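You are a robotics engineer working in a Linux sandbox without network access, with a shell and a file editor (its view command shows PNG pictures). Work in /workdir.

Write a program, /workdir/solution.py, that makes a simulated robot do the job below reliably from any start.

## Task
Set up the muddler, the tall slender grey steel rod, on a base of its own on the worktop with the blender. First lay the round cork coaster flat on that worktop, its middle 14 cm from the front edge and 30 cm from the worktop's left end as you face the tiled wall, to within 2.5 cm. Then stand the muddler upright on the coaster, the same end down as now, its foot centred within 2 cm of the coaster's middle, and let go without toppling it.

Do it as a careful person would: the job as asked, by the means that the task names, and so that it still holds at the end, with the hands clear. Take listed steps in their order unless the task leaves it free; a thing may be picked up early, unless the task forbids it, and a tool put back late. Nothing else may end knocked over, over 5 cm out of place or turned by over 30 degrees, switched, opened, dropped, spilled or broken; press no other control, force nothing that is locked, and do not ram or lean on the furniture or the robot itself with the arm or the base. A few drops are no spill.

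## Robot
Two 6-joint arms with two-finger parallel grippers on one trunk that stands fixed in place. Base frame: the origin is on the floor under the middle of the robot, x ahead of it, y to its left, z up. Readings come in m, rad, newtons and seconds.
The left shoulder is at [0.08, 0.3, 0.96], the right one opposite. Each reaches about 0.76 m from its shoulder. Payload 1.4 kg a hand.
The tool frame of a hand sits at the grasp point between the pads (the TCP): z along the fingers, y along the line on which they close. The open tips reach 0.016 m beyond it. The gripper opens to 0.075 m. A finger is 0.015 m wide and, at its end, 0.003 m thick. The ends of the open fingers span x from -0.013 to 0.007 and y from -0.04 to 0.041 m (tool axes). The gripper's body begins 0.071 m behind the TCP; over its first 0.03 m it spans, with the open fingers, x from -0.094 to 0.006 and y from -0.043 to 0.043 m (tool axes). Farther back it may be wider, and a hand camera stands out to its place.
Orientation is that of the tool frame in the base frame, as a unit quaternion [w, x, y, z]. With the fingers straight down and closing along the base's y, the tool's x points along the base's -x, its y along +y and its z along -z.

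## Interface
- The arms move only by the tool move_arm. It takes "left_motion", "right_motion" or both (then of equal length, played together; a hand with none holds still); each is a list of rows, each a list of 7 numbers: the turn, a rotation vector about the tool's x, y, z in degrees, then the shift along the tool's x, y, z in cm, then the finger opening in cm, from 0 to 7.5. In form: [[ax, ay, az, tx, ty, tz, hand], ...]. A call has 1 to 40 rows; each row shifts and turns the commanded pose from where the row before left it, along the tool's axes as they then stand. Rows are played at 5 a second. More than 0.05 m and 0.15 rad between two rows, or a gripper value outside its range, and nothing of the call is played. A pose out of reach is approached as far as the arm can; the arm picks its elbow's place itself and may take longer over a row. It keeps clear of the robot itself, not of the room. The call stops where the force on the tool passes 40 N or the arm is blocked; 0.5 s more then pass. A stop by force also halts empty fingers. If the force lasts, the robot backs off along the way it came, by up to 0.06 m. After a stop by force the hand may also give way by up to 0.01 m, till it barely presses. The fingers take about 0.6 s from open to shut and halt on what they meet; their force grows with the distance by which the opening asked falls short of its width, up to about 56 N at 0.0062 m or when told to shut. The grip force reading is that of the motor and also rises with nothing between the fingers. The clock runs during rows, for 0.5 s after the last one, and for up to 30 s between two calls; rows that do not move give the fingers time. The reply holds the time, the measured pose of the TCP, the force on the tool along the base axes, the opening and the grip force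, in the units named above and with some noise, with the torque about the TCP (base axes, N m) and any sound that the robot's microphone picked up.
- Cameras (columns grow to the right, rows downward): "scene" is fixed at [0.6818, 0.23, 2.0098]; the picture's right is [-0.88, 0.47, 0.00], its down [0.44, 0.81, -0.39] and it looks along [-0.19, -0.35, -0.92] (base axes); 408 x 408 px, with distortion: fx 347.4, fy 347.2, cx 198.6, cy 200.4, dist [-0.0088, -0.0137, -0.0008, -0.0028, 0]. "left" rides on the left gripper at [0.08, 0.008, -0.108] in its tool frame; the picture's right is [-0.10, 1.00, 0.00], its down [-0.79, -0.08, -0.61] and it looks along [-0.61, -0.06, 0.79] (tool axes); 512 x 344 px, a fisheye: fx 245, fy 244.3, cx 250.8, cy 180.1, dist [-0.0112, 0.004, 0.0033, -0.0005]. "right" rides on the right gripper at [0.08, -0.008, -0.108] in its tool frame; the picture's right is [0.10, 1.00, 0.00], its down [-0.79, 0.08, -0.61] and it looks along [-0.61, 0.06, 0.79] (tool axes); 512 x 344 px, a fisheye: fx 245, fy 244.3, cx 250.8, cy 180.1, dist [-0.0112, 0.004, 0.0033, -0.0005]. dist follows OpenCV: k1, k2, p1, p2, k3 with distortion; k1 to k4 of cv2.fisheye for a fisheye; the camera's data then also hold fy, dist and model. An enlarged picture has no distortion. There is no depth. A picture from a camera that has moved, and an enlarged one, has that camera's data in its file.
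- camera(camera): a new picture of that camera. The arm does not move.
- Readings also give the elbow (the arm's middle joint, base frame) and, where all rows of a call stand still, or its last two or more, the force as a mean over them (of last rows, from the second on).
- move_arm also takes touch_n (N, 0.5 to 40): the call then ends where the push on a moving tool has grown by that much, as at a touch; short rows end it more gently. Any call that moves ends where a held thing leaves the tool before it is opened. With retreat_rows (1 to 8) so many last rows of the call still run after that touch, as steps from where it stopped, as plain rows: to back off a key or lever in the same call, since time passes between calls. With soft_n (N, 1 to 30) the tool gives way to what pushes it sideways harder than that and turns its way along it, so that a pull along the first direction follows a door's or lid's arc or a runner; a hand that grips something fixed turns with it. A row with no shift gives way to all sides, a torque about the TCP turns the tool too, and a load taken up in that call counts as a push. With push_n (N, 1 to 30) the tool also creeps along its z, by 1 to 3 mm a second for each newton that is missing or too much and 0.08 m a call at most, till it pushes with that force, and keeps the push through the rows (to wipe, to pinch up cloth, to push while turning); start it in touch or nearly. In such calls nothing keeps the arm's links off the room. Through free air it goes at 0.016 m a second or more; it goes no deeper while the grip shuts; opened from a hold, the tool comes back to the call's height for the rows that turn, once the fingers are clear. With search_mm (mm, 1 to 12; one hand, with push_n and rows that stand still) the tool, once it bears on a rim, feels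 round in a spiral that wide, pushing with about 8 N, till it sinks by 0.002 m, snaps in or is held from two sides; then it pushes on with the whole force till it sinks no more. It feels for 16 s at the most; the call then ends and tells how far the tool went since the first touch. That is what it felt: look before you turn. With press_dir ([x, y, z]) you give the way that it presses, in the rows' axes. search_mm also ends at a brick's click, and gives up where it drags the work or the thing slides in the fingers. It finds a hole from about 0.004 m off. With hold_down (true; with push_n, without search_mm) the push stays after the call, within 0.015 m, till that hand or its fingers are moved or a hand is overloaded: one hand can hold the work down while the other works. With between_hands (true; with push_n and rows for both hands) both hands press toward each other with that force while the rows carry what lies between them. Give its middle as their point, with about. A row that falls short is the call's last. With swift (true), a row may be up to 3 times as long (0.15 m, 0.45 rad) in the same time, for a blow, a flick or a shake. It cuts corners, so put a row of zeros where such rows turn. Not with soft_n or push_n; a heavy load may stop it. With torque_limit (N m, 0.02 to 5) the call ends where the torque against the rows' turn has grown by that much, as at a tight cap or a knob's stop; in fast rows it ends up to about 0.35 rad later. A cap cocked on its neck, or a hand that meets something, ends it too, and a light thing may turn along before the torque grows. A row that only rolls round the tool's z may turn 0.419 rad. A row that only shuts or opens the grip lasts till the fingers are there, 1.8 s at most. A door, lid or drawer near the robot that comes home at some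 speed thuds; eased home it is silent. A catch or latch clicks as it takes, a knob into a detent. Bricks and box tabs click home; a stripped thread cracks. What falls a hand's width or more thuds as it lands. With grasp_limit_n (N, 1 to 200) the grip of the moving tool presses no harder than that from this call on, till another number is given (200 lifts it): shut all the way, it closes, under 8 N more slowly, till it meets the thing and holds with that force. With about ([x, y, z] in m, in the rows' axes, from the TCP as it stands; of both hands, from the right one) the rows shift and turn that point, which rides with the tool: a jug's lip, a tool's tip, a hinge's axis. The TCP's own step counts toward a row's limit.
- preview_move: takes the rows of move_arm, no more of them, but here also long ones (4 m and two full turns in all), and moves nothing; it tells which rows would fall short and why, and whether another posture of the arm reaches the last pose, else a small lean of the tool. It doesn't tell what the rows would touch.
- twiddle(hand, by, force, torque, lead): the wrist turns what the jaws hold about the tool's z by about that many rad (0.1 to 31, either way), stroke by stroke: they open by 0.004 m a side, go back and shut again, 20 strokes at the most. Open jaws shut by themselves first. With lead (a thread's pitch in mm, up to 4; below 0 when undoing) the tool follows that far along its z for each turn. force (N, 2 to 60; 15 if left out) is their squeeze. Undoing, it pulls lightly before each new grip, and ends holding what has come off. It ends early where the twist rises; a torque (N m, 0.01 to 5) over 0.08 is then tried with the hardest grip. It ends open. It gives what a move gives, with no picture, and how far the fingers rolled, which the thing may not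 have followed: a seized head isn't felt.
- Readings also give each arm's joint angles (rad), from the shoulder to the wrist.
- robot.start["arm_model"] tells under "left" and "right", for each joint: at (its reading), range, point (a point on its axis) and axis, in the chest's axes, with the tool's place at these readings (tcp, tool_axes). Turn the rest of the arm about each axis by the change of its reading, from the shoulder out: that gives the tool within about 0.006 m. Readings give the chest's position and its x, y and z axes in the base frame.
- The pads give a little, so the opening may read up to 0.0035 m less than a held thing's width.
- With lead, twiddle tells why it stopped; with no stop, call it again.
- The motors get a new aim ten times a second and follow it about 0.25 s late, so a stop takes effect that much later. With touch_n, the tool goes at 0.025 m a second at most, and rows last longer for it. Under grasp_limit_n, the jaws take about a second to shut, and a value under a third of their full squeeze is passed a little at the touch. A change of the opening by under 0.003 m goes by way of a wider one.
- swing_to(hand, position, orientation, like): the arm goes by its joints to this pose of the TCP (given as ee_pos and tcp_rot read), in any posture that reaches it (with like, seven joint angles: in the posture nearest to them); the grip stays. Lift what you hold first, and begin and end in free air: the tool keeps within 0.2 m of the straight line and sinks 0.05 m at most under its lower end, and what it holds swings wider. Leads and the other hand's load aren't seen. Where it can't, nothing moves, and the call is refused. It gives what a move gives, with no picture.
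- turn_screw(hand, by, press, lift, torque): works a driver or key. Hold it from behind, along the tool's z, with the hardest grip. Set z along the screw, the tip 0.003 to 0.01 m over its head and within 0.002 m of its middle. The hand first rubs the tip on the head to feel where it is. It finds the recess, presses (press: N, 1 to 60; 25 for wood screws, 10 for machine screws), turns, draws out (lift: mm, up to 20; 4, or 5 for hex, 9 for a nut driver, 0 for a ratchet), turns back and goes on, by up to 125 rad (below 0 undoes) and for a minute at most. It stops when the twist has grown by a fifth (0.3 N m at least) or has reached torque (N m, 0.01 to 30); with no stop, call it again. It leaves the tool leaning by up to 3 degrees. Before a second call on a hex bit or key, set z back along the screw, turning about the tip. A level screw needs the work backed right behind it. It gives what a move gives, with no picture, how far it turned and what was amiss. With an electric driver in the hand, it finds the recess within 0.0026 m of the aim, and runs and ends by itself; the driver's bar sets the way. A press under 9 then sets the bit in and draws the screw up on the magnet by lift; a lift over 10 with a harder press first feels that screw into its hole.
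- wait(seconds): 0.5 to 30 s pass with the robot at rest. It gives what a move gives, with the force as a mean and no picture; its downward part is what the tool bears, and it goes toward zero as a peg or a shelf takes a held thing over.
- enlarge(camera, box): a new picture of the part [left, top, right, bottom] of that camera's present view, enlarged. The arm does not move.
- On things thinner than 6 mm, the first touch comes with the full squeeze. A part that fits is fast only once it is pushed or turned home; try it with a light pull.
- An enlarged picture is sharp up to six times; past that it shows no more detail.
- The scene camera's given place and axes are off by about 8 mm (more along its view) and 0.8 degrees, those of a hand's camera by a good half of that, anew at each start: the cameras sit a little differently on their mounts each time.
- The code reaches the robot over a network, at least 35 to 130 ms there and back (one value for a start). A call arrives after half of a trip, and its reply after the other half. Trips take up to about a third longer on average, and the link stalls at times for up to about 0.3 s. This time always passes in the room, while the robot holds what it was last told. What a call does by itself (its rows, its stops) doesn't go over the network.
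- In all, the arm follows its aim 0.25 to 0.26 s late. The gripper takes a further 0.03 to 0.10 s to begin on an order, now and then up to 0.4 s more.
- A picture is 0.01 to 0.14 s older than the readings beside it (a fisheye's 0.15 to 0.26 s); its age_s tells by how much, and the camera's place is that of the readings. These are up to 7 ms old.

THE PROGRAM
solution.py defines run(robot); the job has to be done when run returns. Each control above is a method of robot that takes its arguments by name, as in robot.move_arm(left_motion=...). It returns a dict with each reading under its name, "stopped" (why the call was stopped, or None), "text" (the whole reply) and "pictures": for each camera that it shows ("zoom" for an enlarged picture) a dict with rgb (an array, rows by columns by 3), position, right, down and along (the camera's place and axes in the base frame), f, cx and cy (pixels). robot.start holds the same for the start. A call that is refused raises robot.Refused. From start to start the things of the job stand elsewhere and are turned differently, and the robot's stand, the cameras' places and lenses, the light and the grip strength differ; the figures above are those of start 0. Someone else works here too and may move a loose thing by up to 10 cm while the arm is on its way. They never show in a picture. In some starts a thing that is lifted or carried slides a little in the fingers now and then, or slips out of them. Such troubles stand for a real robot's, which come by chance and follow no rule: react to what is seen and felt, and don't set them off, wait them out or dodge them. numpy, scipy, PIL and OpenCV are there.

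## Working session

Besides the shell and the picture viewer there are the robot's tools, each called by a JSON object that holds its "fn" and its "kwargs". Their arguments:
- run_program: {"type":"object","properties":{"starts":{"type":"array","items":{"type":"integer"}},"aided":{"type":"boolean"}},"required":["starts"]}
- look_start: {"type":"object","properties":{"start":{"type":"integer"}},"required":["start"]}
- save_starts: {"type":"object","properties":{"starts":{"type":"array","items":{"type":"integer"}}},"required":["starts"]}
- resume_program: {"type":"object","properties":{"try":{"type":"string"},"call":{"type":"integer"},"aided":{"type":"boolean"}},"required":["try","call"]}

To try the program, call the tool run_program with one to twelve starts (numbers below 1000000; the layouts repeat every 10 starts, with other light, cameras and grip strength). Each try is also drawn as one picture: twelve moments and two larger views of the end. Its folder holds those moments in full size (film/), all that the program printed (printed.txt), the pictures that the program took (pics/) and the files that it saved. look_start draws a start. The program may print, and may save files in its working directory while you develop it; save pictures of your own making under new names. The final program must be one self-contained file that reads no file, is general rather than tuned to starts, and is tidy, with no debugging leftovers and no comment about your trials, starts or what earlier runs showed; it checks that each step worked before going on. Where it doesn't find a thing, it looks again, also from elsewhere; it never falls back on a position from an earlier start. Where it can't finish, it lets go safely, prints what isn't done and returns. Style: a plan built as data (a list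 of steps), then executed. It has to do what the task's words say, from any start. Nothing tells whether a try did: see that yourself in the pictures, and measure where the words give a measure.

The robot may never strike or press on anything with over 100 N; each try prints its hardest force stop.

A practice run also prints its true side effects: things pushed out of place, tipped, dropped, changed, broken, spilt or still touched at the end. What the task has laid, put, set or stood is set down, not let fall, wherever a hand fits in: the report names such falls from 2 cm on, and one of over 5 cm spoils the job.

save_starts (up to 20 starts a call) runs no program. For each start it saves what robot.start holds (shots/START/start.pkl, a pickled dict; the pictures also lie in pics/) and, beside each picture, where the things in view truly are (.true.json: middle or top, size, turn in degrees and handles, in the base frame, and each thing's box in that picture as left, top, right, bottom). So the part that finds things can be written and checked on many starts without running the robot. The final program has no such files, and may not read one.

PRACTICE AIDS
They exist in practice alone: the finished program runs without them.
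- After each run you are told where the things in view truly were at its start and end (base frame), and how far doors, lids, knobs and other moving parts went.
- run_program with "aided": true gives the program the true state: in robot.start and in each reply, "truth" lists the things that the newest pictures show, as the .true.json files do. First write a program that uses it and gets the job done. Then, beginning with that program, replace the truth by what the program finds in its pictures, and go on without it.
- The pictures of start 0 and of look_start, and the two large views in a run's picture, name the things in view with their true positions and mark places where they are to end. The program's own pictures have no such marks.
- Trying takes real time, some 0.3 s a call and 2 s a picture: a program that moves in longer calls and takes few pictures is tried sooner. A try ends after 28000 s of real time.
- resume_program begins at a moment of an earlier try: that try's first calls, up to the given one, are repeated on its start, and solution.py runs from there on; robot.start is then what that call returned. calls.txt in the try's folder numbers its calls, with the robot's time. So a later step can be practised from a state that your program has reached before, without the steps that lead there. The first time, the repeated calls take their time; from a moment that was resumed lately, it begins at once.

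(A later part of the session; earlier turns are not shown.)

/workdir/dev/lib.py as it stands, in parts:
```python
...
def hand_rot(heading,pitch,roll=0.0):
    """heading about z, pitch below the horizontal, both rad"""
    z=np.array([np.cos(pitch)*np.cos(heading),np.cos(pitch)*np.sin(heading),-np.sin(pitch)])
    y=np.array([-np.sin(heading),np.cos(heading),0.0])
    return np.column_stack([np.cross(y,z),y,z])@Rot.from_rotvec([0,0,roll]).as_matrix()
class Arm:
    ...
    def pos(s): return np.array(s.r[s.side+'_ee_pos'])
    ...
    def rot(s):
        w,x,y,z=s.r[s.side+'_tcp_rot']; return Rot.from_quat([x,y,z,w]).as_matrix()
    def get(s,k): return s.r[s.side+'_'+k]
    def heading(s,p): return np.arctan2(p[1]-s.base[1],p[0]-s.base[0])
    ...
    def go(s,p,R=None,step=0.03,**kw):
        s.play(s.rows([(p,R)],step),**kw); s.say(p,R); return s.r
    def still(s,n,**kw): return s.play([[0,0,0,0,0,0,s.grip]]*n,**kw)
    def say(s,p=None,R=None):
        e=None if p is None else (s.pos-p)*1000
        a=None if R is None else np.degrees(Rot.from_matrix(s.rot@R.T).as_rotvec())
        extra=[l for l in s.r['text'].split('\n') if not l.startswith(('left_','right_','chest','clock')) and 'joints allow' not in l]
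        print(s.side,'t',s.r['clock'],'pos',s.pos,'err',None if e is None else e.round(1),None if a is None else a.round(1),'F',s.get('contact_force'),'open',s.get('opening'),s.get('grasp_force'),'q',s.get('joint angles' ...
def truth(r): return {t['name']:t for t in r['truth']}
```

{"fn": "run_program", "kwargs": {"starts": [0], "aided": true}}

```text
start 0: the program ran to its end; ended at 41 s after 42 calls; force stops 0; side effects: none; picture: runs/004_start0/film.png
truly, at the start (base frame, m): coaster middle [0.455, 0.157, 0.913], turned -144.0 degrees; left back bar worktop top [0.688, -0.073, 0.91], turned -90.0 degrees; steel muddler middle [0.635, -0.365, 1.012], turned 38.0 degrees; sponge middle [0.49, -0.23, 0.926]; blender speed dial middle [0.619, 0.004, 0.995], turned to 0.0 degrees (shut 0.0, open 120.0); blender middle [0.71, 0.02, 0.985], turned -80.0 degrees
truly, at the end (base frame, m): coaster middle [0.554, -0.086, 0.913], turned -139.0 degrees; left back bar worktop top [0.688, -0.073, 0.91], turned -90.0 degrees; steel muddler middle [0.635, -0.365, 1.012], turned 38.0 degrees; sponge middle [0.49, -0.23, 0.926]; blender speed dial middle [0.619, 0.004, 0.995], turned to 0.0 degrees (shut 0.0, open 120.0); dish soap middle [0.87, -0.23, 1.022], turned -90.0 degrees; blender jug middle [0.714, -0.005, 1.163], turned -80.0 degrees
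truly, parts that move: blender speed dial turns from 0 (shut) to 120 (open) degrees: 0 at the start, 0 to 0 on the way, 0 at the end; back bar cupboard door turns from 0 (shut) to 94 (open) degrees: 0 at the start, 0 to 0 on the way, 0 at the end; tap spout turns from 0 (shut) to 60 (open) degrees: 0 at the start, 0 to 0 on the way, 0 at the end
an't take that pose from this posture; short by 0.021 m and 0.0 rad)"]
left t 20.5 pos [0.3071 0.241  1.0389] err [  7.1  -9.  -11.1] [ 1.2  5.2 -2.2] F [2.5, -3.2, 3.0] open 0.0002 43.3 q [0.274, -0.265, 0.0, 1.833, 1.157, 1.686, 0.208] None []
right t 21.9 pos [ 0.3039 -0.3019  0.9911] err [ 1.6  0.2 -3.4] None F [-0.9, -1.1, -2.7] open 0.0753 0.0 q [-0.003, 0.082, 0.0, 1.7, 1.384, 1.578, -0.002] None []
right t 24.2 pos [ 0.3831 -0.3354  1.0652] err [-3.5  1.5  5.2] [-0.2 -0.3  0. ] F [-0.5, 0.8, -0.2] open 0.0753 0.1 q [-0.108, -0.312, 0.0, 1.906, 0.757, 1.574, 0.0] None []
right t 25.0 pos [ 0.3858 -0.3383  1.0634] err [-0.8 -1.4  3.4] [-0.2 -0.9 -0.2] F [-0.3, 0.1, 2.0] open 0.0753 0.0 q [-0.117, -0.311, 0.0, 1.918, 0.735, 1.571, 0.0] None []
right t 27.4 pos [ 0.4818 -0.3476  1.0533] err [-4.1  0.6 -6.7] [0.2 0.7 0.1] F [-5.6, 1.8, -4.3] open 0.0753 0.0 q [-0.115, 0.07, 0.0, 1.611, 0.688, 1.566, -0.002] None []
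right t 28.2 pos [ 0.4902 -0.349   1.063 ] err [ 4.3 -0.8  3. ] [ 0.1 -0.6  0.1] F [-5.4, 1.4, -4.5] open 0.0753 0.1 q [-0.115, 0.087, 0.0, 1.566, 0.693, 1.566, -0.002] None []
right t 30.4 pos [ 0.5555 -0.3559  1.0599] err [-0.   0.1 -0.1] [-0.  -0.5  0.1] F [-7.8, -0.1, -4.5] open 0.0753 0.0 q [-0.112, 0.353, 0.0, 1.251, 0.744, 1.569, -0.002] None []
right t 31.2 pos [ 0.5564 -0.356   1.0617] err [0.9 0.  1.7] [-0. -0. -0.] F [-4.6, 0.6, -3.3] open 0.0753 0.0 q [-0.113, 0.368, 0.0, 1.218, 0.771, 1.569, -0.002] None []
right t 33.5 pos [ 0.5572 -0.3562  1.0548] err [ 1.7 -0.2 -5.2] [0.  1.1 0.1] F [6.6, -0.7, 2.3] open 0.0753 0.1 q [-0.112, 0.171, 0.0, 1.655, 0.288, 1.573, 0.0] None []
right t 34.2 pos [ 0.555  -0.356   1.0582] err [-0.5  0.  -1.8] [-0.1  0.3 -0.1] F [3.4, -0.2, 2.4] open 0.0753 0.1 q [-0.112, 0.154, 0.0, 1.67, 0.276, 1.573, 0.0] None []
right t 36.5 pos [ 0.4891 -0.3493  1.0665] err [ 3.2 -1.1  6.5] [-0.2 -1.3 -0.1] F [3.6, -0.8, 2.1] open 0.0753 0.1 q [-0.113, -0.113, 0.0, 1.932, 0.255, 1.573, 0.0] None []
right t 37.2 pos [ 0.4852 -0.3489  1.0591] err [-0.7 -0.7 -0.9] [ 0.1  0.1 -0.1] F [-1.3, 0.4, -1.3] open 0.0753 0.1 q [-0.115, -0.113, 0.0, 1.943, 0.269, 1.571, 0.002] None []
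right t 39.5 pos [ 0.4847 -0.3478  1.0778] err [-1.2  0.4 -2.2] [0.4 0.8 0.1] F [4.4, -0.8, 2.6] open 0.0753 0.1 q [-0.115, -0.237, 0.0, 2.171, -0.087, 1.566, 0.005] None []
right t 40.2 pos [ 0.4855 -0.3472  1.08  ] err [-0.4  1.   0. ] [-0.  -0.   0.2] F [3.1, -0.1, 1.5] open 0.0753 0.1 q [-0.112, -0.241, 0.0, 2.178, -0.105, 1.567, 0.0] None []
```

```bash
cd /workdir; head -48 runs/004_start0/printed.txt | grep -v '^right_\|^chest'| cut -c1-420; ls runs/004_start0/pics | grep png | tr '\n' ' '
cat > dev/tile.py <<'E'
import sys,cv2,numpy as np,glob
out,cols,w=sys.argv[1],int(sys.argv[2]),int(sys.argv[3])
ims=[]
for f in sys.argv[4:]:
    im=cv2.imread(f); s=w/im.shape[1]; im=cv2.resize(im,None,fx=s,fy=s,interpolation=cv2.INTER_AREA if s<1 else cv2.INTER_CUBIC)[:,:w]
    cv2.putText(im,f.split('/')[-1][:-4],(4,14),0,0.45,(0,255,0),1); ims.append(im)
H=max(i.shape[0] for i in ims)
ims=[np.pad(i,((0,H-i.shape[0]),(0,w-i.shape[1]),(0,0))) for i in ims]
while len(ims)%cols: ims.append(ims[0]*0)
cv2.imwrite(out,np.vstack([np.hstack(ims[i:i+cols]) for i in range(0,len(ims),cols)]))
E
python3 dev/tile.py dev/a.png 3 512 $(ls runs/004_start0/pics/*_left.png runs/004_start0/pics/*_right.png | grep -v 000_)
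```

```text
left t 1.4 pos [0.3969 0.3029 0.9947] err [-1.6 -0.2 -1.3] None F [-5.9, 1.1, -3.0] open 0.0749 0.1 q [-0.005, 0.436, 0.0, 1.232, 1.475, 1.578, -0.003] None []
left t 3.3 pos [0.4459 0.1558 1.0027] err [ 0.9 -1.2 -0.3] [-0.3  0.3  0.3] F [1.5, 0.7, 0.9] open 0.0002 43.6 q [0.354, 0.225, 0.0, 1.524, 0.873, 1.569, 0.014] None []
left t 4.1 pos [0.4459 0.1571 1.0028] err [ 0.9  0.1 -0.2] [ 0.   0.2 -0. ] F [4.6, -1.4, 1.6] open 0.0002 43.4 q [0.354, 0.223, 0.0, 1.525, 0.873, 1.574, 0.007] None []
left t 5.1 pos [0.4449 0.1571 0.9546] err [-0.1  0.1  1.6] [-0.1 -0.3 -0. ] F [4.4, -1.2, 2.5] open 0.0002 43.0 q [0.356, 0.216, 0.0, 1.728, 0.667, 1.576, 0.009] None []
left t 7.2 pos [0.446  0.158  0.9415] err [ 1.   1.  28.5] [-0.2 -0.9  0.1] F [-1.2, 0.0, -0.6] open 0.0002 43.1 q [0.354, 0.22, 0.0, 1.78, 0.602, 1.576, 0.007] stopped in row 8 (left hand): the force on the tool changed by as much as was asked; the commanded pose now lies on the row's line, as far along as the tool got ["stopped in row 8 (left hand): the force on the tool changed by as much as was asked; the command
clock: 7.2
left_ee_pos: [0.446, 0.158, 0.9415]
left_tcp_rot: [0.263, 0.166, 0.949, -0.045]
left_contact_force: [-1.2, 0.0, -0.6]
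left_torque: [0.01, 0.01, -0.02]
left_opening: 0.0002
left_grasp_force: 43.1
left_joint angles: [0.354, 0.22, 0.0, 1.78, 0.602, 1.576, 0.007]
left_elbow: [0.13, 0.2707, 1.2142]
left joints allow a turn about the tool's z of: [2.094, -2.094]
stopped in row 8 (left hand): the force on the tool changed by as much as was asked; the commanded pose now lies on the row's line, as far along as the tool got
left t 8.6 pos [0.449  0.1566 0.9344] err None None F [-4.0, 1.1, -0.4] open 0.0002 43.2 q [0.356, 0.244, 0.0, 1.777, 0.59, 1.576, -0.002] None []
left t 11.2 pos [0.4884 0.0825 0.935 ] err [18.4  2.6  0.6] [-0.2 -3.   1.1] F [-6.5, 4.9, 1.9] open 0.0002 42.7 q [0.478, 0.463, 0.0, 1.489, 0.62, 1.592, -0.009] None []
{'name': 'coaster', 'centre': [0.522, 0.045, 0.913], 'size': [0.1, 0.1, 0.006], 'yaw': -144.0, 'tilt': 0, 'foot_top_z': [0.91, 0.916]}
left t 13.8 pos [0.4998 0.0034 0.9363] err [8.8 0.1 1.3] [-0.2 -1.6  0.6] F [-8.0, 7.6, 3.3] open 0.0002 42.7 q [0.599, 0.7, 0.0, 1.101, 0.789, 1.585, -0.002] None []
{'name': 'coaster', 'centre': [0.541, -0.025, 0.913], 'size': [0.1, 0.1, 0.006], 'yaw': -140.0, 'tilt': 0, 'foot_top_z': [0.91, 0.916]}
left t 16.3 pos [ 0.5173 -0.0638  0.9498] err [ 5.3  9.6 13.5] [-2.  -2.8  1.2] F [-2.4, 6.0, 6.9] open 0.0002 42.9 q [0.674, 1.094, 0.0, 0.337, 1.127, 1.576, 0.002] None ["left hand out of reach, approached as far as the arm can: row 9 (row 9: the arm can't take that pose from this posture; short by 0.003 m and 0.0 rad)"]
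{'name': 'coaster', 'centre': [0.554, -0.086, 0.913], 'size': [0.1, 0.1, 0.006], 'yaw': -139.0, 'tilt': 0, 'foot_top_z': [0.91, 0.917]}
left t 17.1 pos [ 0.5141 -0.0617  0.939 ] err [ -3.2   2.1 -70.8] None F [-4.0, 5.9, 5.3] open 0.0002 43.0 q [0.674, 1.11, 0.0, 0.339, 1.141, 1.576, 0.002] None ["left hand out of reach, approached as far as the arm can: row 1 (row 1: the arm can't take that pose from this posture; short by 0.021 m and 0.0 rad)"]
left t 20.5 pos [0.3071 0.241  1.0389] err [  7.1  -9.  -11.1] [ 1.2  5.2 -2.2] F [2.5, -3.2, 3.0] open 0.0002 43.3 q [0.274, -0.265, 0.0, 1.833, 1.157, 1.686, 0.208] None []
right t 21.9 pos [ 0.3039 -0.3019  0.9911] err [ 1.6  0.2 -3.4] None F [-0.9, -1.1, -2.7] open 0.0753 0.0 q [-0.003, 0.082, 0.0, 1.7, 1.384, 1.578, -0.002] None []
right t 24.2 pos [ 0.3831 -0.3354  1.0652] err [-3.5  1.5  5.2] [-0.2 -0.3  0. ] F [-0.5, 0.8, -0.2] open 0.0753 0.1 q [-0.108, -0.312, 0.0, 1.906, 0.757, 1.574, 0.0] None []
right t 25.0 pos [ 0.3858 -0.3383  1.0634] err [-0.8 -1.4  3.4] [-0.2 -0.9 -0.2] F [-0.3, 0.1, 2.0] open 0.0753 0.0 q [-0.117, -0.311, 0.0, 1.918, 0.735, 1.571, 0.0] None []
right t 27.4 pos [ 0.4818 -0.3476  1.0533] err [-4.1  0.6 -6.7] [0.2 0.7 0.1] F [-5.6, 1.8, -4.3] open 0.0753 0.0 q [-0.115, 0.07, 0.0, 1.611, 0.688, 1.566, -0.002] None []
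right t 28.2 pos [ 0.4902 -0.349   1.063 ] err [ 4.3 -0.8  3. ] [ 0.1 -0.6  0.1] F [-5.4, 1.4, -4.5] open 0.0753 0.1 q [-0.115, 0.087, 0.0, 1.566, 0.693, 1.566, -0.002] None []
right t 30.4 pos [ 0.5555 -0.3559  1.0599] err [-0.   0.1 -0.1] [-0.  -0.5  0.1] F [-7.8, -0.1, -4.5] open 0.0753 0.0 q [-0.112, 0.353, 0.0, 1.251, 0.744, 1.569, -0.002] None []
right t 31.2 pos [ 0.5564 -0.356   1.0617] err [0.9 0.  1.7] [-0. -0. -0.] F [-4.6, 0.6, -3.3] open 0.0753 0.0 q [-0.113, 0.368, 0.0, 1.218, 0.771, 1.569, -0.002] None []
right t 33.5 pos [ 0.5572 -0.3562  1.0548] err [ 1.7 -0.2 -5.2] [0.  1.1 0.1] F [6.6, -0.7, 2.3] open 0.0753 0.1 q [-0.112, 0.171, 0.0, 1.655, 0.288, 1.573, 0.0] None []
right t 34.2 pos [ 0.555  -0.356   1.0582] err [-0.5  0.  -1.8] [-0.1  0.3 -0.1] F [3.4, -0.2, 2.4] open 0.0753 0.1 q [-0.112, 0.154, 0.0, 1.67, 0.276, 1.573, 0.0] None []
right t 36.5 pos [ 0.4891 -0.3493  1.0665] err [ 3.2 -1.1  6.5] [-0.2 -1.3 -0.1] F [3.6, -0.8, 2.1] open 0.0753 0.1 q [-0.113, -0.113, 0.0, 1.932, 0.255, 1.573, 0.0] None []
right t 37.2 pos [ 0.4852 -0.3489  1.0591] err [-0.7 -0.7 -0.9] [ 0.1  0.1 -0.1] F [-1.3, 0.4, -1.3] open 0.0753 0.1 q [-0.115, -0.113, 0.0, 1.943, 0.269, 1.571, 0.002] None []
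right t 39.5 pos [ 0.4847 -0.3478  1.0778] err [-1.2  0.4 -2.2] [0.4 0.8 0.1] F [4.4, -0.8, 2.6] open 0.0753 0.1 q [-0.115, -0.237, 0.0, 2.171, -0.087, 1.566, 0.005] None []
right t 40.2 pos [ 0.4855 -0.3472  1.08  ] err [-0.4  1.   0. ] [-0.  -0.   0.2] F [3.1, -0.1, 1.5] open 0.0753 0.1 q [-0.112, -0.241, 0.0, 2.178, -0.105, 1.567, 0.0] None []
000_left.png 000_right.png 000_scene.png 004_left.png 008_left.png 012_scene.png 014_scene.png 016_scene.png 017_left.png 025_right.png 030_right.png 034_right.png 039_right.png 043_right.png 048_right.png 
```

View /workdir/dev/a.png

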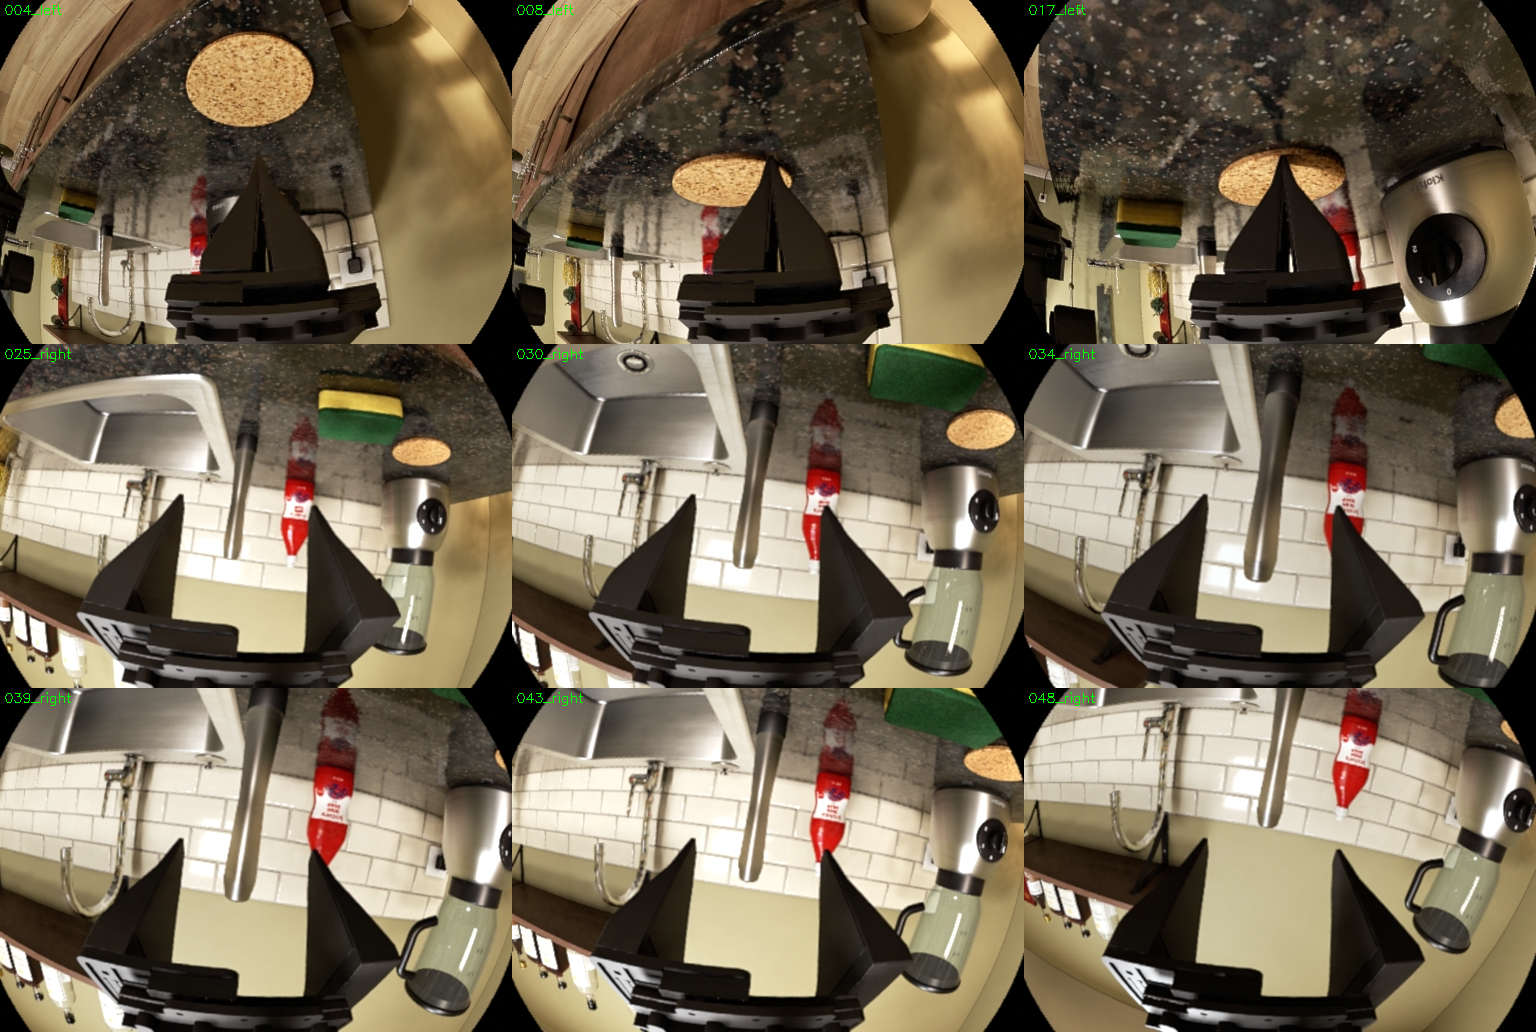

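```bash
cd /workdir; cat > dev/cams.py <<'E'
import numpy as np, cv2, json, pickle
def load(path):
    c=json.load(open(path+'.json'))
    for k in ('position','right','down','along','dist'):
        if k in c: c[k]=np.array(c[k],float)
    c['rgb']=cv2.imread(path+'.png')[:,:,::-1].copy(); return c
def project(c,P):
    d=np.asarray(P,float)-c['position']
    x,y,z=d@c['right'],d@c['down'],d@c['along']
    if c.get('model')=='fisheye':
        r=np.hypot(x,y)+1e-12; t=np.arctan2(r,z); k=c['dist']
        s=t*(1+k[0]*t**2+k[1]*t**4+k[2]*t**6+k[3]*t**8)/r; a,b=x*s,y*s
    else:
        a,b=x/z,y/z
        if 'dist' in c:
            k1,k2,p1,p2,k3=c['dist']; r=a*a+b*b; s=1+k1*r+k2*r*r+k3*r**3
            a,b=a*s+2*p1*a*b+p2*(r+2*a*a),b*s+p1*(r+2*b*b)+2*p2*a*b
    return np.stack([c['cx']+c['f']*a,c['cy']+c.get('fy',c['f'])*b],-1)
E
cat > dev/ov.py <<'E'
import sys; sys.path.insert(0,'dev')
from cams import *
ims=[]
for n in ('025','034','039','048'):
    c=load(f'runs/004_start0/pics/{n}_right'); im=cv2.resize(c['rgb'][:,:,::-1],None,fx=1.5,fy=1.5,interpolation=cv2.INTER_CUBIC)
    def line(P,col=(0,255,0)):
        cv2.polylines(im,[((project(c,P)+0.5)*1.5-0.5).astype(np.int32)],False,col,1)
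    t=np.linspace(0,1,40)[:,None]
    line(np.array([0.635,-0.365,0.91])+t*[0,0,0.205])
    line(np.array([0.87,-0.23,0.91])+t*[0,0,0.224])
    a=t[:,0]*2*np.pi
    line(np.c_[0.554+0.05*np.cos(a),-0.086+0.05*np.sin(a),0*a+0.916])
    line(np.c_[0.635+0.018*np.cos(a),-0.365+0.018*np.sin(a),0*a+0.91])
    line(np.array([0.998,0.227,0.91])+t*[0,-1.2,0],(255,0,0))
    ims.append(im[::-1,::-1])
cv2.imwrite('dev/a.png',np.vstack([np.hstack(ims[:2]),np.hstack(ims[2:])]))
E
python3 dev/ov.py
```

```text
(no output)
```

View /workdir/dev/a.png

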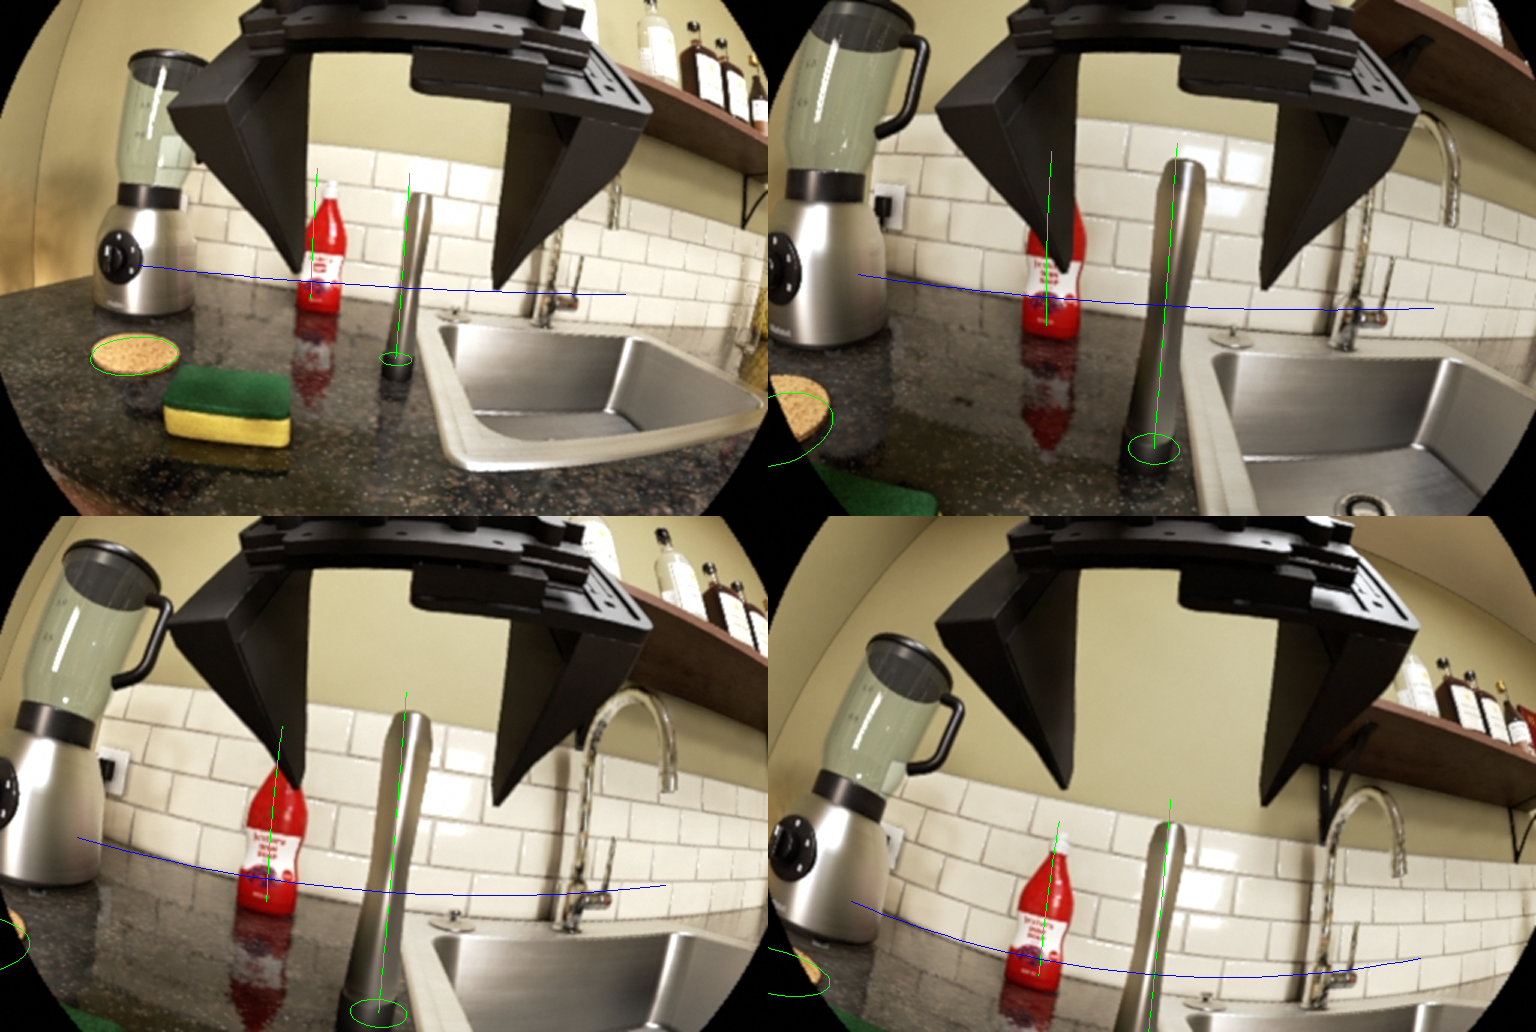

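```bash
cd /workdir; cat >> dev/cams.py <<'E'
from scipy.spatial.transform import Rotation as Rot
def axes(c): return np.column_stack([c['right'],c['down'],c['along']])
def rays(c,px):
    px=np.asarray(px,float); a=(px[...,0]-c['cx'])/c['f']; b=(px[...,1]-c['cy'])/c.get('fy',c['f'])
    if c.get('model')=='fisheye':
        r=np.hypot(a,b)+1e-12; t=r.copy(); k=c['dist']
        for _ in range(5): t=r/(1+k[0]*t**2+k[1]*t**4+k[2]*t**6+k[3]*t**8)
        v=np.stack([a/r*np.sin(t),b/r*np.sin(t),np.cos(t)],-1)
    else:
        v=np.stack([a,b,a*0+1],-1); v/=np.linalg.norm(v,axis=-1,keepdims=True)
    return v@axes(c).T
def level(c,show=None):
    g=cv2.cvtColor(c['rgb'],cv2.COLOR_RGB2GRAY)
    g=cv2.resize(g,None,fx=2,fy=2,interpolation=cv2.INTER_CUBIC)
    seg=(cv2.createLineSegmentDetector(cv2.LSD_REFINE_STD,0.8,0.6,1.0).detect(g)[0].reshape(-1,2,2)+0.5)/2-0.5
    ln=np.linalg.norm(seg[:,0]-seg[:,1],axis=1); mid=seg.mean(1)
    keep=(ln>8)&(np.hypot(mid[:,0]-c['cx'],mid[:,1]-c['cy'])<245)&~((mid[:,1]>140)&(np.abs(mid[:,0]-c['cx'])<75+(mid[:,1]-140)*0.95))
    seg,ln=seg[keep],ln[keep]
    a,b=rays(c,seg[:,0]),rays(c,seg[:,1]); n=np.cross(a,b); n/=np.linalg.norm(n,axis=1,keepdims=True)
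    R=np.eye(3)
    for s in np.radians([6,5,4,3,3,2,2,1.5,1.5,1,1,1,1,1]):
        m=n@R.T; k=np.abs(m).argmin(1); e=np.eye(3)[k]; r=(m*e).sum(1)
        w=np.minimum(ln,40)/10/(1+(r/s)**2)**2
        J=np.cross(m,e); H=(J*w[:,None]).T@J+np.eye(3)*0.1
        R=Rot.from_rotvec(-np.linalg.solve(H,(J*w[:,None]).T@r+0.1*Rot.from_matrix(R).as_rotvec())).as_matrix()@R
    if show is not None:
        for sg,kk,rr in zip(seg,k,r):
            cv2.line(show,tuple(np.int32(sg[0]*1.5)),tuple(np.int32(sg[1]*1.5)),[(0,0,255),(0,255,0),(255,0,0)][kk] if abs(rr)<0.025 else (128,128,128),1)
    return R,np.degrees(np.sqrt(np.diag(np.linalg.inv(H)))*0.017)
def turned(c,R,pivot):
    d=dict(c)
    for k in ('right','down','along'): d[k]=R@c[k]
    d['position']=pivot+R@(c['position']-pivot); return d
def tcp_of(c,side='right'):
    s=1 if side=='right' else -1
    M=np.array([[0.0995*s,0.995,0],[-0.79,0.079*s,-0.61],[-0.607,0.061*s,0.792]]).T
    T=axes(c)@M.T
    return c['position']-T@[0.08,-0.008*s,-0.108],T
E
cat > dev/ov.py <<'E'
import sys; sys.path.insert(0,'dev')
from cams import *
np.set_printoptions(precision=2,suppress=True)
ims=[]
for n in ('004_left','008_left','017_left','030_right','043_right','025_right','034_right','039_right','048_right'):
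    c=load(f'runs/004_start0/pics/{n}'); im=cv2.resize(c['rgb'][:,:,::-1],None,fx=1.5,fy=1.5,interpolation=cv2.INTER_CUBIC)
    R,sd=level(c,im); print(n,np.degrees(Rot.from_matrix(R).as_rotvec()),sd)
    c=turned(c,R,tcp_of(c,n[4:])[0])
    def line(P,col=(0,255,255)):
        cv2.polylines(im,[((project(c,P)+0.5)*1.5-0.5).astype(np.int32)],False,col,1)
    t=np.linspace(0,1,40)[:,None]
    line(np.array([0.635,-0.365,0.91])+t*[0,0,0.205])
    line(np.array([0.87,-0.23,0.91])+t*[0,0,0.224])
    a=t[:,0]*2*np.pi
    line(np.c_[0.554+0.05*np.cos(a),-0.086+0.05*np.sin(a),0*a+0.916])
    line(np.c_[0.635+0.018*np.cos(a),-0.365+0.018*np.sin(a),0*a+0.91])
    line(np.array([0.998,0.227,0.91])+t*[0,-1.2,0])
    ims.append(im[::-1,::-1])
ims=ims[-4:]
cv2.imwrite('dev/a.png',np.vstack([np.hstack(ims[:2]),np.hstack(ims[2:])]))
E
python3 dev/ov.py
```

```text
004_left [ 2.06  1.3  -4.04] [0.31 0.13 0.16]
008_left [ 2.33  1.3  -4.3 ] [0.28 0.13 0.17]
017_left [-2.   -0.23  0.06] [0.37 0.32 0.25]
030_right [-3.55 -2.55  2.94] [0.09 0.17 0.21]
043_right [-4.11 -2.6   2.08] [0.07 0.17 0.24]
025_right [-3.53 -2.47  2.93] [0.09 0.15 0.23]
034_right [-3.39 -3.16  3.22] [0.08 0.16 0.2 ]
039_right [-4.   -2.57  1.84] [0.07 0.19 0.24]
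048_right [-4.35 -2.41  0.98] [0.06 0.15 0.26]
```

View /workdir/dev/a.png

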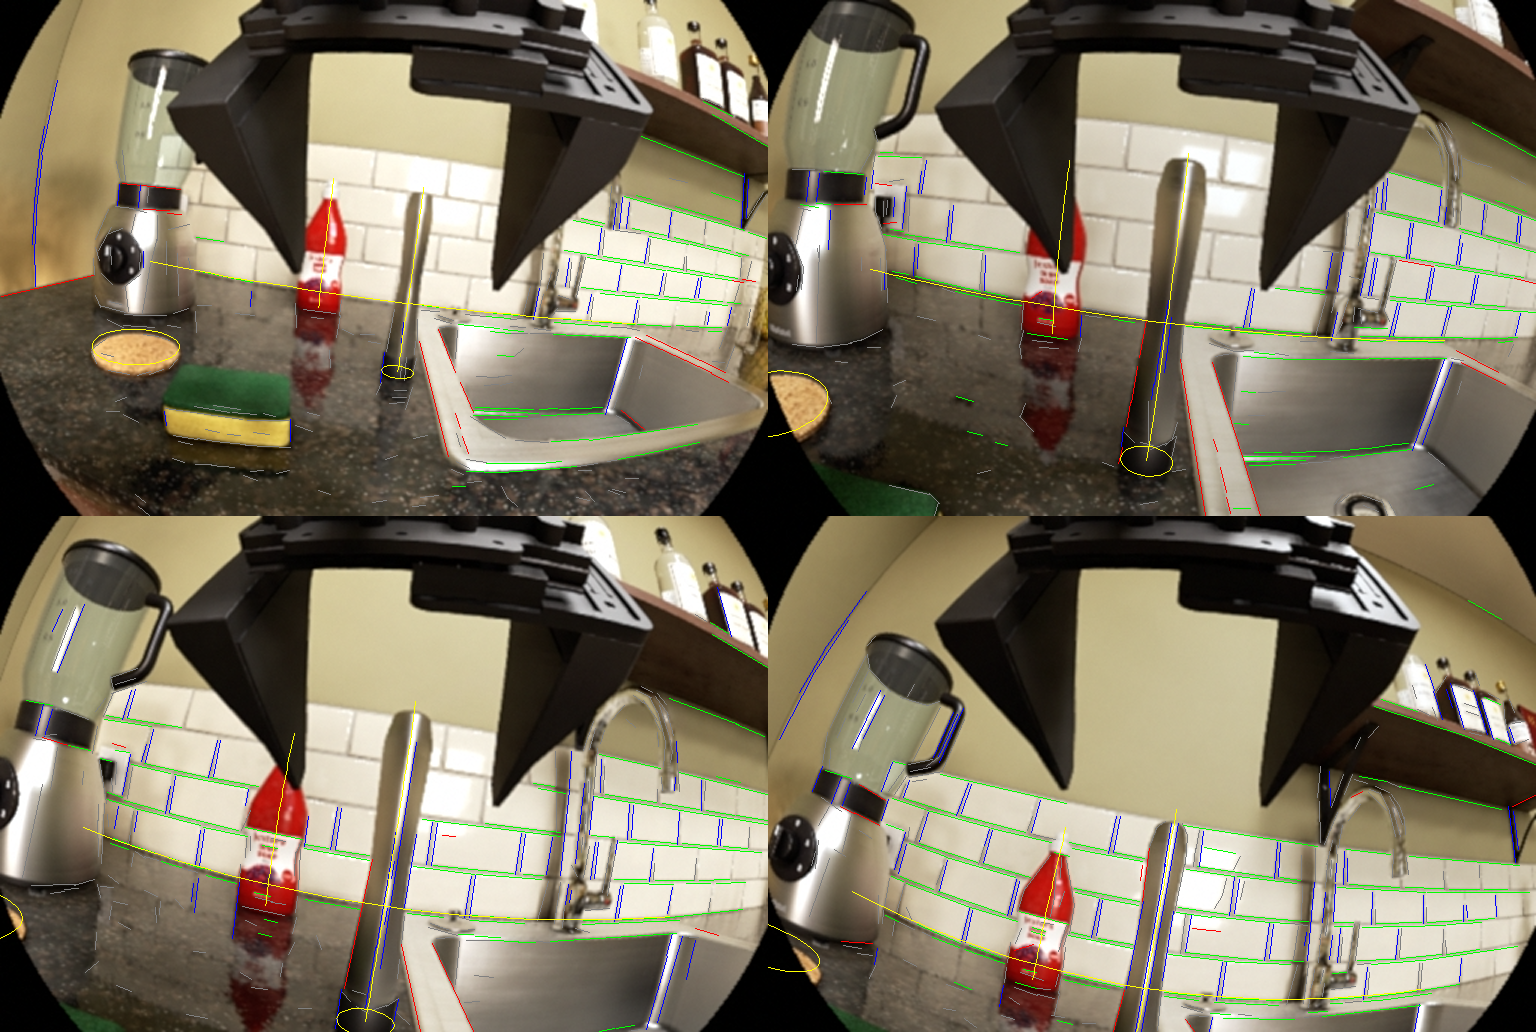

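```bash
cd /workdir; cat > dev/e2.py <<'E'
def mud(r):
    t=truth(r).get('steel muddler'); c=truth(r).get('coaster')
    print('   TRUTH',t and (t['centre'],t['tilt'],t['foot_top_z']),c and c['centre'])
def skew(robot,A):
    c=robot.camera(camera=A.side)['pictures'][A.side]
    E,sd=level(c); C=A.rot.T@E@A.rot
    print('  skew',A.side,np.degrees(Rot.from_matrix(C).as_rotvec()).round(2),sd.round(2)); return C
def run(robot):
    T=truth(robot.start)
    L,R=Arm(robot,'left'),Arm(robot,'right')
    c=np.array(T['coaster']['centre']); w=np.array(T['left back bar worktop']['top']); m=np.array(T['steel muddler']['centre'])
    goal=np.array([w[0]-0.17,w[1],0.916])
    for A in (L,R):
        if A.pos[2]<0.99: A.go([*A.pos[:2],0.995])
        A.go([0.33,A.base[1],1.09],hand_rot(0,np.radians(20)))
    CL,CR=skew(robot,L),skew(robot,R)
    L.grip=0
    P=np.radians(57)
    for it in range(3):
        c=np.array(truth(robot.camera(camera='scene'))['coaster']['centre'])
        if np.linalg.norm((goal-c)[:2])<0.01: break
        A,C=(L,CL) if it==0 else (R,CR)
        A.grip=0
        h=A.heading(c); d=np.array([np.cos(h),np.sin(h),0])
        A.go(c-0.02*d+[0,0,0.06],hand_rot(h,P)@C.T); 
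        c=np.array(truth(robot.camera(camera='scene'))['coaster']['centre'])
        A.go(c-0.02*d+[0,0,0.04],hand_rot(h,P)@C.T)
        down=lambda: [float(a) for a in A.rot.T@[0,0,-1]]
        A.still(10,push_n=4,press_dir=down()); A.say(); mud(A.r)
        A.still(4,push_n=4,press_dir=down()); A.say(); mud(A.r)
        p=A.pos+(goal-c)*[1,1,0]
        v=p[:2]-A.base; n=np.linalg.norm(v)
        if n>0.56: p[:2]=A.base+v*0.56/n
        A.go(p,hand_rot(A.heading(p),P)@C.T,step=0.008,push_n=4,press_dir=down()); mud(A.r)
        A.go(A.pos+[0,0,0.04]-0.005*d,hand_rot(A.heading(p),P-0.15)@C.T); mud(A.r)
        A.go([0.33,A.base[1],1.09],hand_rot(0,np.radians(20)))
    c=np.array(truth(robot.camera(camera='scene'))['coaster']['centre'])
    h=L.heading(c); d=np.array([np.cos(h),np.sin(h),0]); L.grip=7.5
    L.go([*(c-0.17*d)[:2],1.06],hand_rot(h,np.radians(45))@CL.T)
    R.grip=7.5
    P=np.radians(15)
    h=R.heading(m); d=np.array([np.cos(h),np.sin(h),0])
    R.go([*(m-0.10*d)[:2],1.02],hand_rot(h,np.radians(35))@CR.T); R.go([*(m-0.10*d)[:2],1.02],hand_rot(h,np.radians(35))@CR.T)
    skew(robot,R)
    robot.enlarge(camera='right',box=[130,0,370,240])
    for back in (0.10,0.04,-0.005):
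        m=np.array(truth(robot.camera(camera='scene'))['steel muddler']['centre'])
        h=R.heading(m); d=np.array([np.cos(h),np.sin(h),0])
        for _ in range(2): R.go([*(m-back*d)[:2],1.045],hand_rot(h,P)@CR.T,step=0.015)
        CR=skew(robot,R)
    for g in (6,5,4,3,2,1,0,0):
        R.grip=g; R.still(1) if g in (3,2) else None
    R.still(2); R.say(); mud(R.r); skew(robot,R)
    z0=R.pos[2]
    R.go(R.pos+[0,0,0.025],hand_rot(h,P)@CR.T,step=0.006); mud(R.r); skew(robot,R)
    h=R.heading(c)
    for _ in range(2): R.go([*c[:2],z0+0.025],hand_rot(h,P)@CR.T,step=0.012); mud(R.r)
    skew(robot,R); skew(robot,L)
    R.go([*c[:2],z0+0.012],hand_rot(h,P)@CR.T,step=0.004); mud(R.r)
    down=[float(a) for a in R.rot.T@[0,0,-1]]
    for _ in range(2): R.still(6,push_n=2,press_dir=down); R.say(); mud(R.r)
    skew(robot,R); skew(robot,L)
    for g in (2.8,3.4,5,7.5):
        R.grip=g; R.still(1); R.say(); mud(R.r)
    d=np.array([np.cos(h),np.sin(h),0])
    R.go(R.pos-0.13*d,step=0.015); mud(R.r)
    skew(robot,R); skew(robot,L)
E
cat dev/lib.py dev/cams.py dev/e2.py > solution.py
```

```text
(no output)
```

{"fn": "run_program", "kwargs": {"starts": [1], "aided": true}}

```text
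start 1: the program ran to its end; ended at 89 s after 73 calls; force stops 0; side effects: none; picture: runs/005_start1/film.png
truly, at the start (base frame, m): coaster middle [0.448, 0.203, 0.913], turned 39.0 degrees; left back bar worktop top [0.688, 0.027, 0.91], turned -90.0 degrees; steel muddler middle [0.643, -0.172, 1.012], turned -110.0 degrees; sponge middle [0.49, -0.13, 0.926]; blender speed dial middle [0.619, 0.104, 0.995], turned to 0.0 degrees (shut 0.0, open 120.0)
truly, at the end (base frame, m): coaster middle [0.526, 0.044, 0.913], turned 34.0 degrees; left back bar worktop top [0.688, 0.027, 0.91], turned -90.0 degrees; steel muddler middle [0.533, 0.052, 1.018], turned -84.0 degrees; sponge middle [0.49, -0.13, 0.926]; blender speed dial middle [0.619, 0.104, 0.995], turned to 0.0 degrees (shut 0.0, open 120.0); blender jug middle [0.714, 0.095, 1.163], turned -80.0 degrees; blender middle [0.71, 0.12, 0.985], turned -80.0 degrees; blender lid middle [0.71, 0.12, 1.272], turned -80.0 degrees
truly, parts that move: blender speed dial turns from 0 (shut) to 120 (open) degrees: 0 at the start, 0 to 0 on the way, 0 at the end; back bar cupboard door turns from 0 (shut) to 94 (open) degrees: 0 at the start, 0 to 0 on the way, 0 at the end
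0.0261 60.0 q [0.649, 0.365, 0.0, 1.543, -0.012, 1.639, 0.012] None []
   TRUTH ([0.522, 0.038, 1.025], 1, [0.922, 1.128]) [0.525, 0.044, 0.913]
right t 76.7 pos [0.5269 0.043  1.067 ] err [ 1.9 -1.  -4.8] [-0.8  0.5 -0.1] F [-0.2, 0.2, -2.3] open 0.0261 59.9 q [0.651, 0.363, 0.0, 1.543, -0.017, 1.639, 0.016] None []
   TRUTH ([0.522, 0.04, 1.027], 1, [0.924, 1.13]) [0.525, 0.044, 0.913]
  skew right [-2.21 -1.57 -1.12] [0.11 0.19 0.4 ]
  skew left [-1.24  3.1  -3.6 ] [0.16 0.1  0.15]
right t 78.2 pos [0.5257 0.0465 1.0628] err [0.7 2.5 4. ] [ 0.3 -0.4  0.1] F [8.1, 5.5, 1.0] open 0.0261 60.0 q [0.656, 0.361, 0.0, 1.58, -0.075, 1.637, 0.021] None []
   TRUTH ([0.521, 0.044, 1.022], 2, [0.919, 1.125]) [0.525, 0.044, 0.913]
right t 80.0 pos [0.5272 0.0482 1.0588] err None None F [2.9, 1.6, 1.5] open 0.0261 59.8 q [0.658, 0.361, 0.0, 1.627, -0.162, 1.639, 0.021] None []
   TRUTH ([0.524, 0.046, 1.019], 4, [0.916, 1.123]) [0.525, 0.044, 0.913]
right t 81.7 pos [0.528  0.0492 1.0585] err None None F [2.9, 0.9, 1.7] open 0.0261 59.6 q [0.658, 0.361, 0.0, 1.644, -0.197, 1.639, 0.021] None []
   TRUTH ([0.525, 0.048, 1.02], 5, [0.915, 1.124]) [0.526, 0.044, 0.913]
  skew right [-3.34 -1.46 -1.34] [0.11 0.18 0.32]
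  skew left [-1.24  3.15 -3.81] [0.16 0.11 0.16]
right t 83.7 pos [0.5286 0.0484 1.0586] err None None F [0.4, -0.9, -0.7] open 0.0276 0.6 q [0.658, 0.363, 0.0, 1.644, -0.197, 1.639, 0.021] None []
   TRUTH ([0.533, 0.053, 1.019], 1, [0.916, 1.121]) [0.526, 0.044, 0.913]
right t 84.7 pos [0.5285 0.0485 1.0586] err None None F [-0.1, -0.4, 0.3] open 0.0336 0.1 q [0.658, 0.363, 0.0, 1.644, -0.197, 1.639, 0.021] None []
   TRUTH ([0.533, 0.052, 1.018], 0, [0.916, 1.121]) [0.526, 0.044, 0.913]
right t 85.8 pos [0.5285 0.0485 1.0586] err None None F [-0.5, 0.6, 0.0] open 0.0497 0.1 q [0.658, 0.363, 0.0, 1.644, -0.197, 1.639, 0.021] None []
   TRUTH ([0.533, 0.052, 1.018], 0, [0.916, 1.121]) [0.526, 0.044, 0.913]
right t 86.7 pos [0.5285 0.0485 1.0586] err None None F [0.4, -0.2, 0.1] open 0.0744 0.0 q [0.658, 0.363, 0.0, 1.644, -0.197, 1.639, 0.021] None []
   TRUTH ([0.533, 0.052, 1.018], 0, [0.916, 1.121]) [0.526, 0.044, 0.913]
right t 89.1 pos [ 0.4259 -0.0264  1.0554] err [ 1.9  2.4 -3.2] None F [4.6, 2.6, 1.0] open 0.0744 0.0 q [0.663, -0.112, 0.0, 2.201, -0.286, 1.635, 0.021] None []
   TRUTH ([0.533, 0.052, 1.018], 0, [0.916, 1.121]) [0.526, 0.044, 0.913]
  skew right [-2.29 -1.95 -0.94] [0.11 0.19 0.44]
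  skew left [-1.65  3.4  -3.85] [0.15 0.11 0.16]
```

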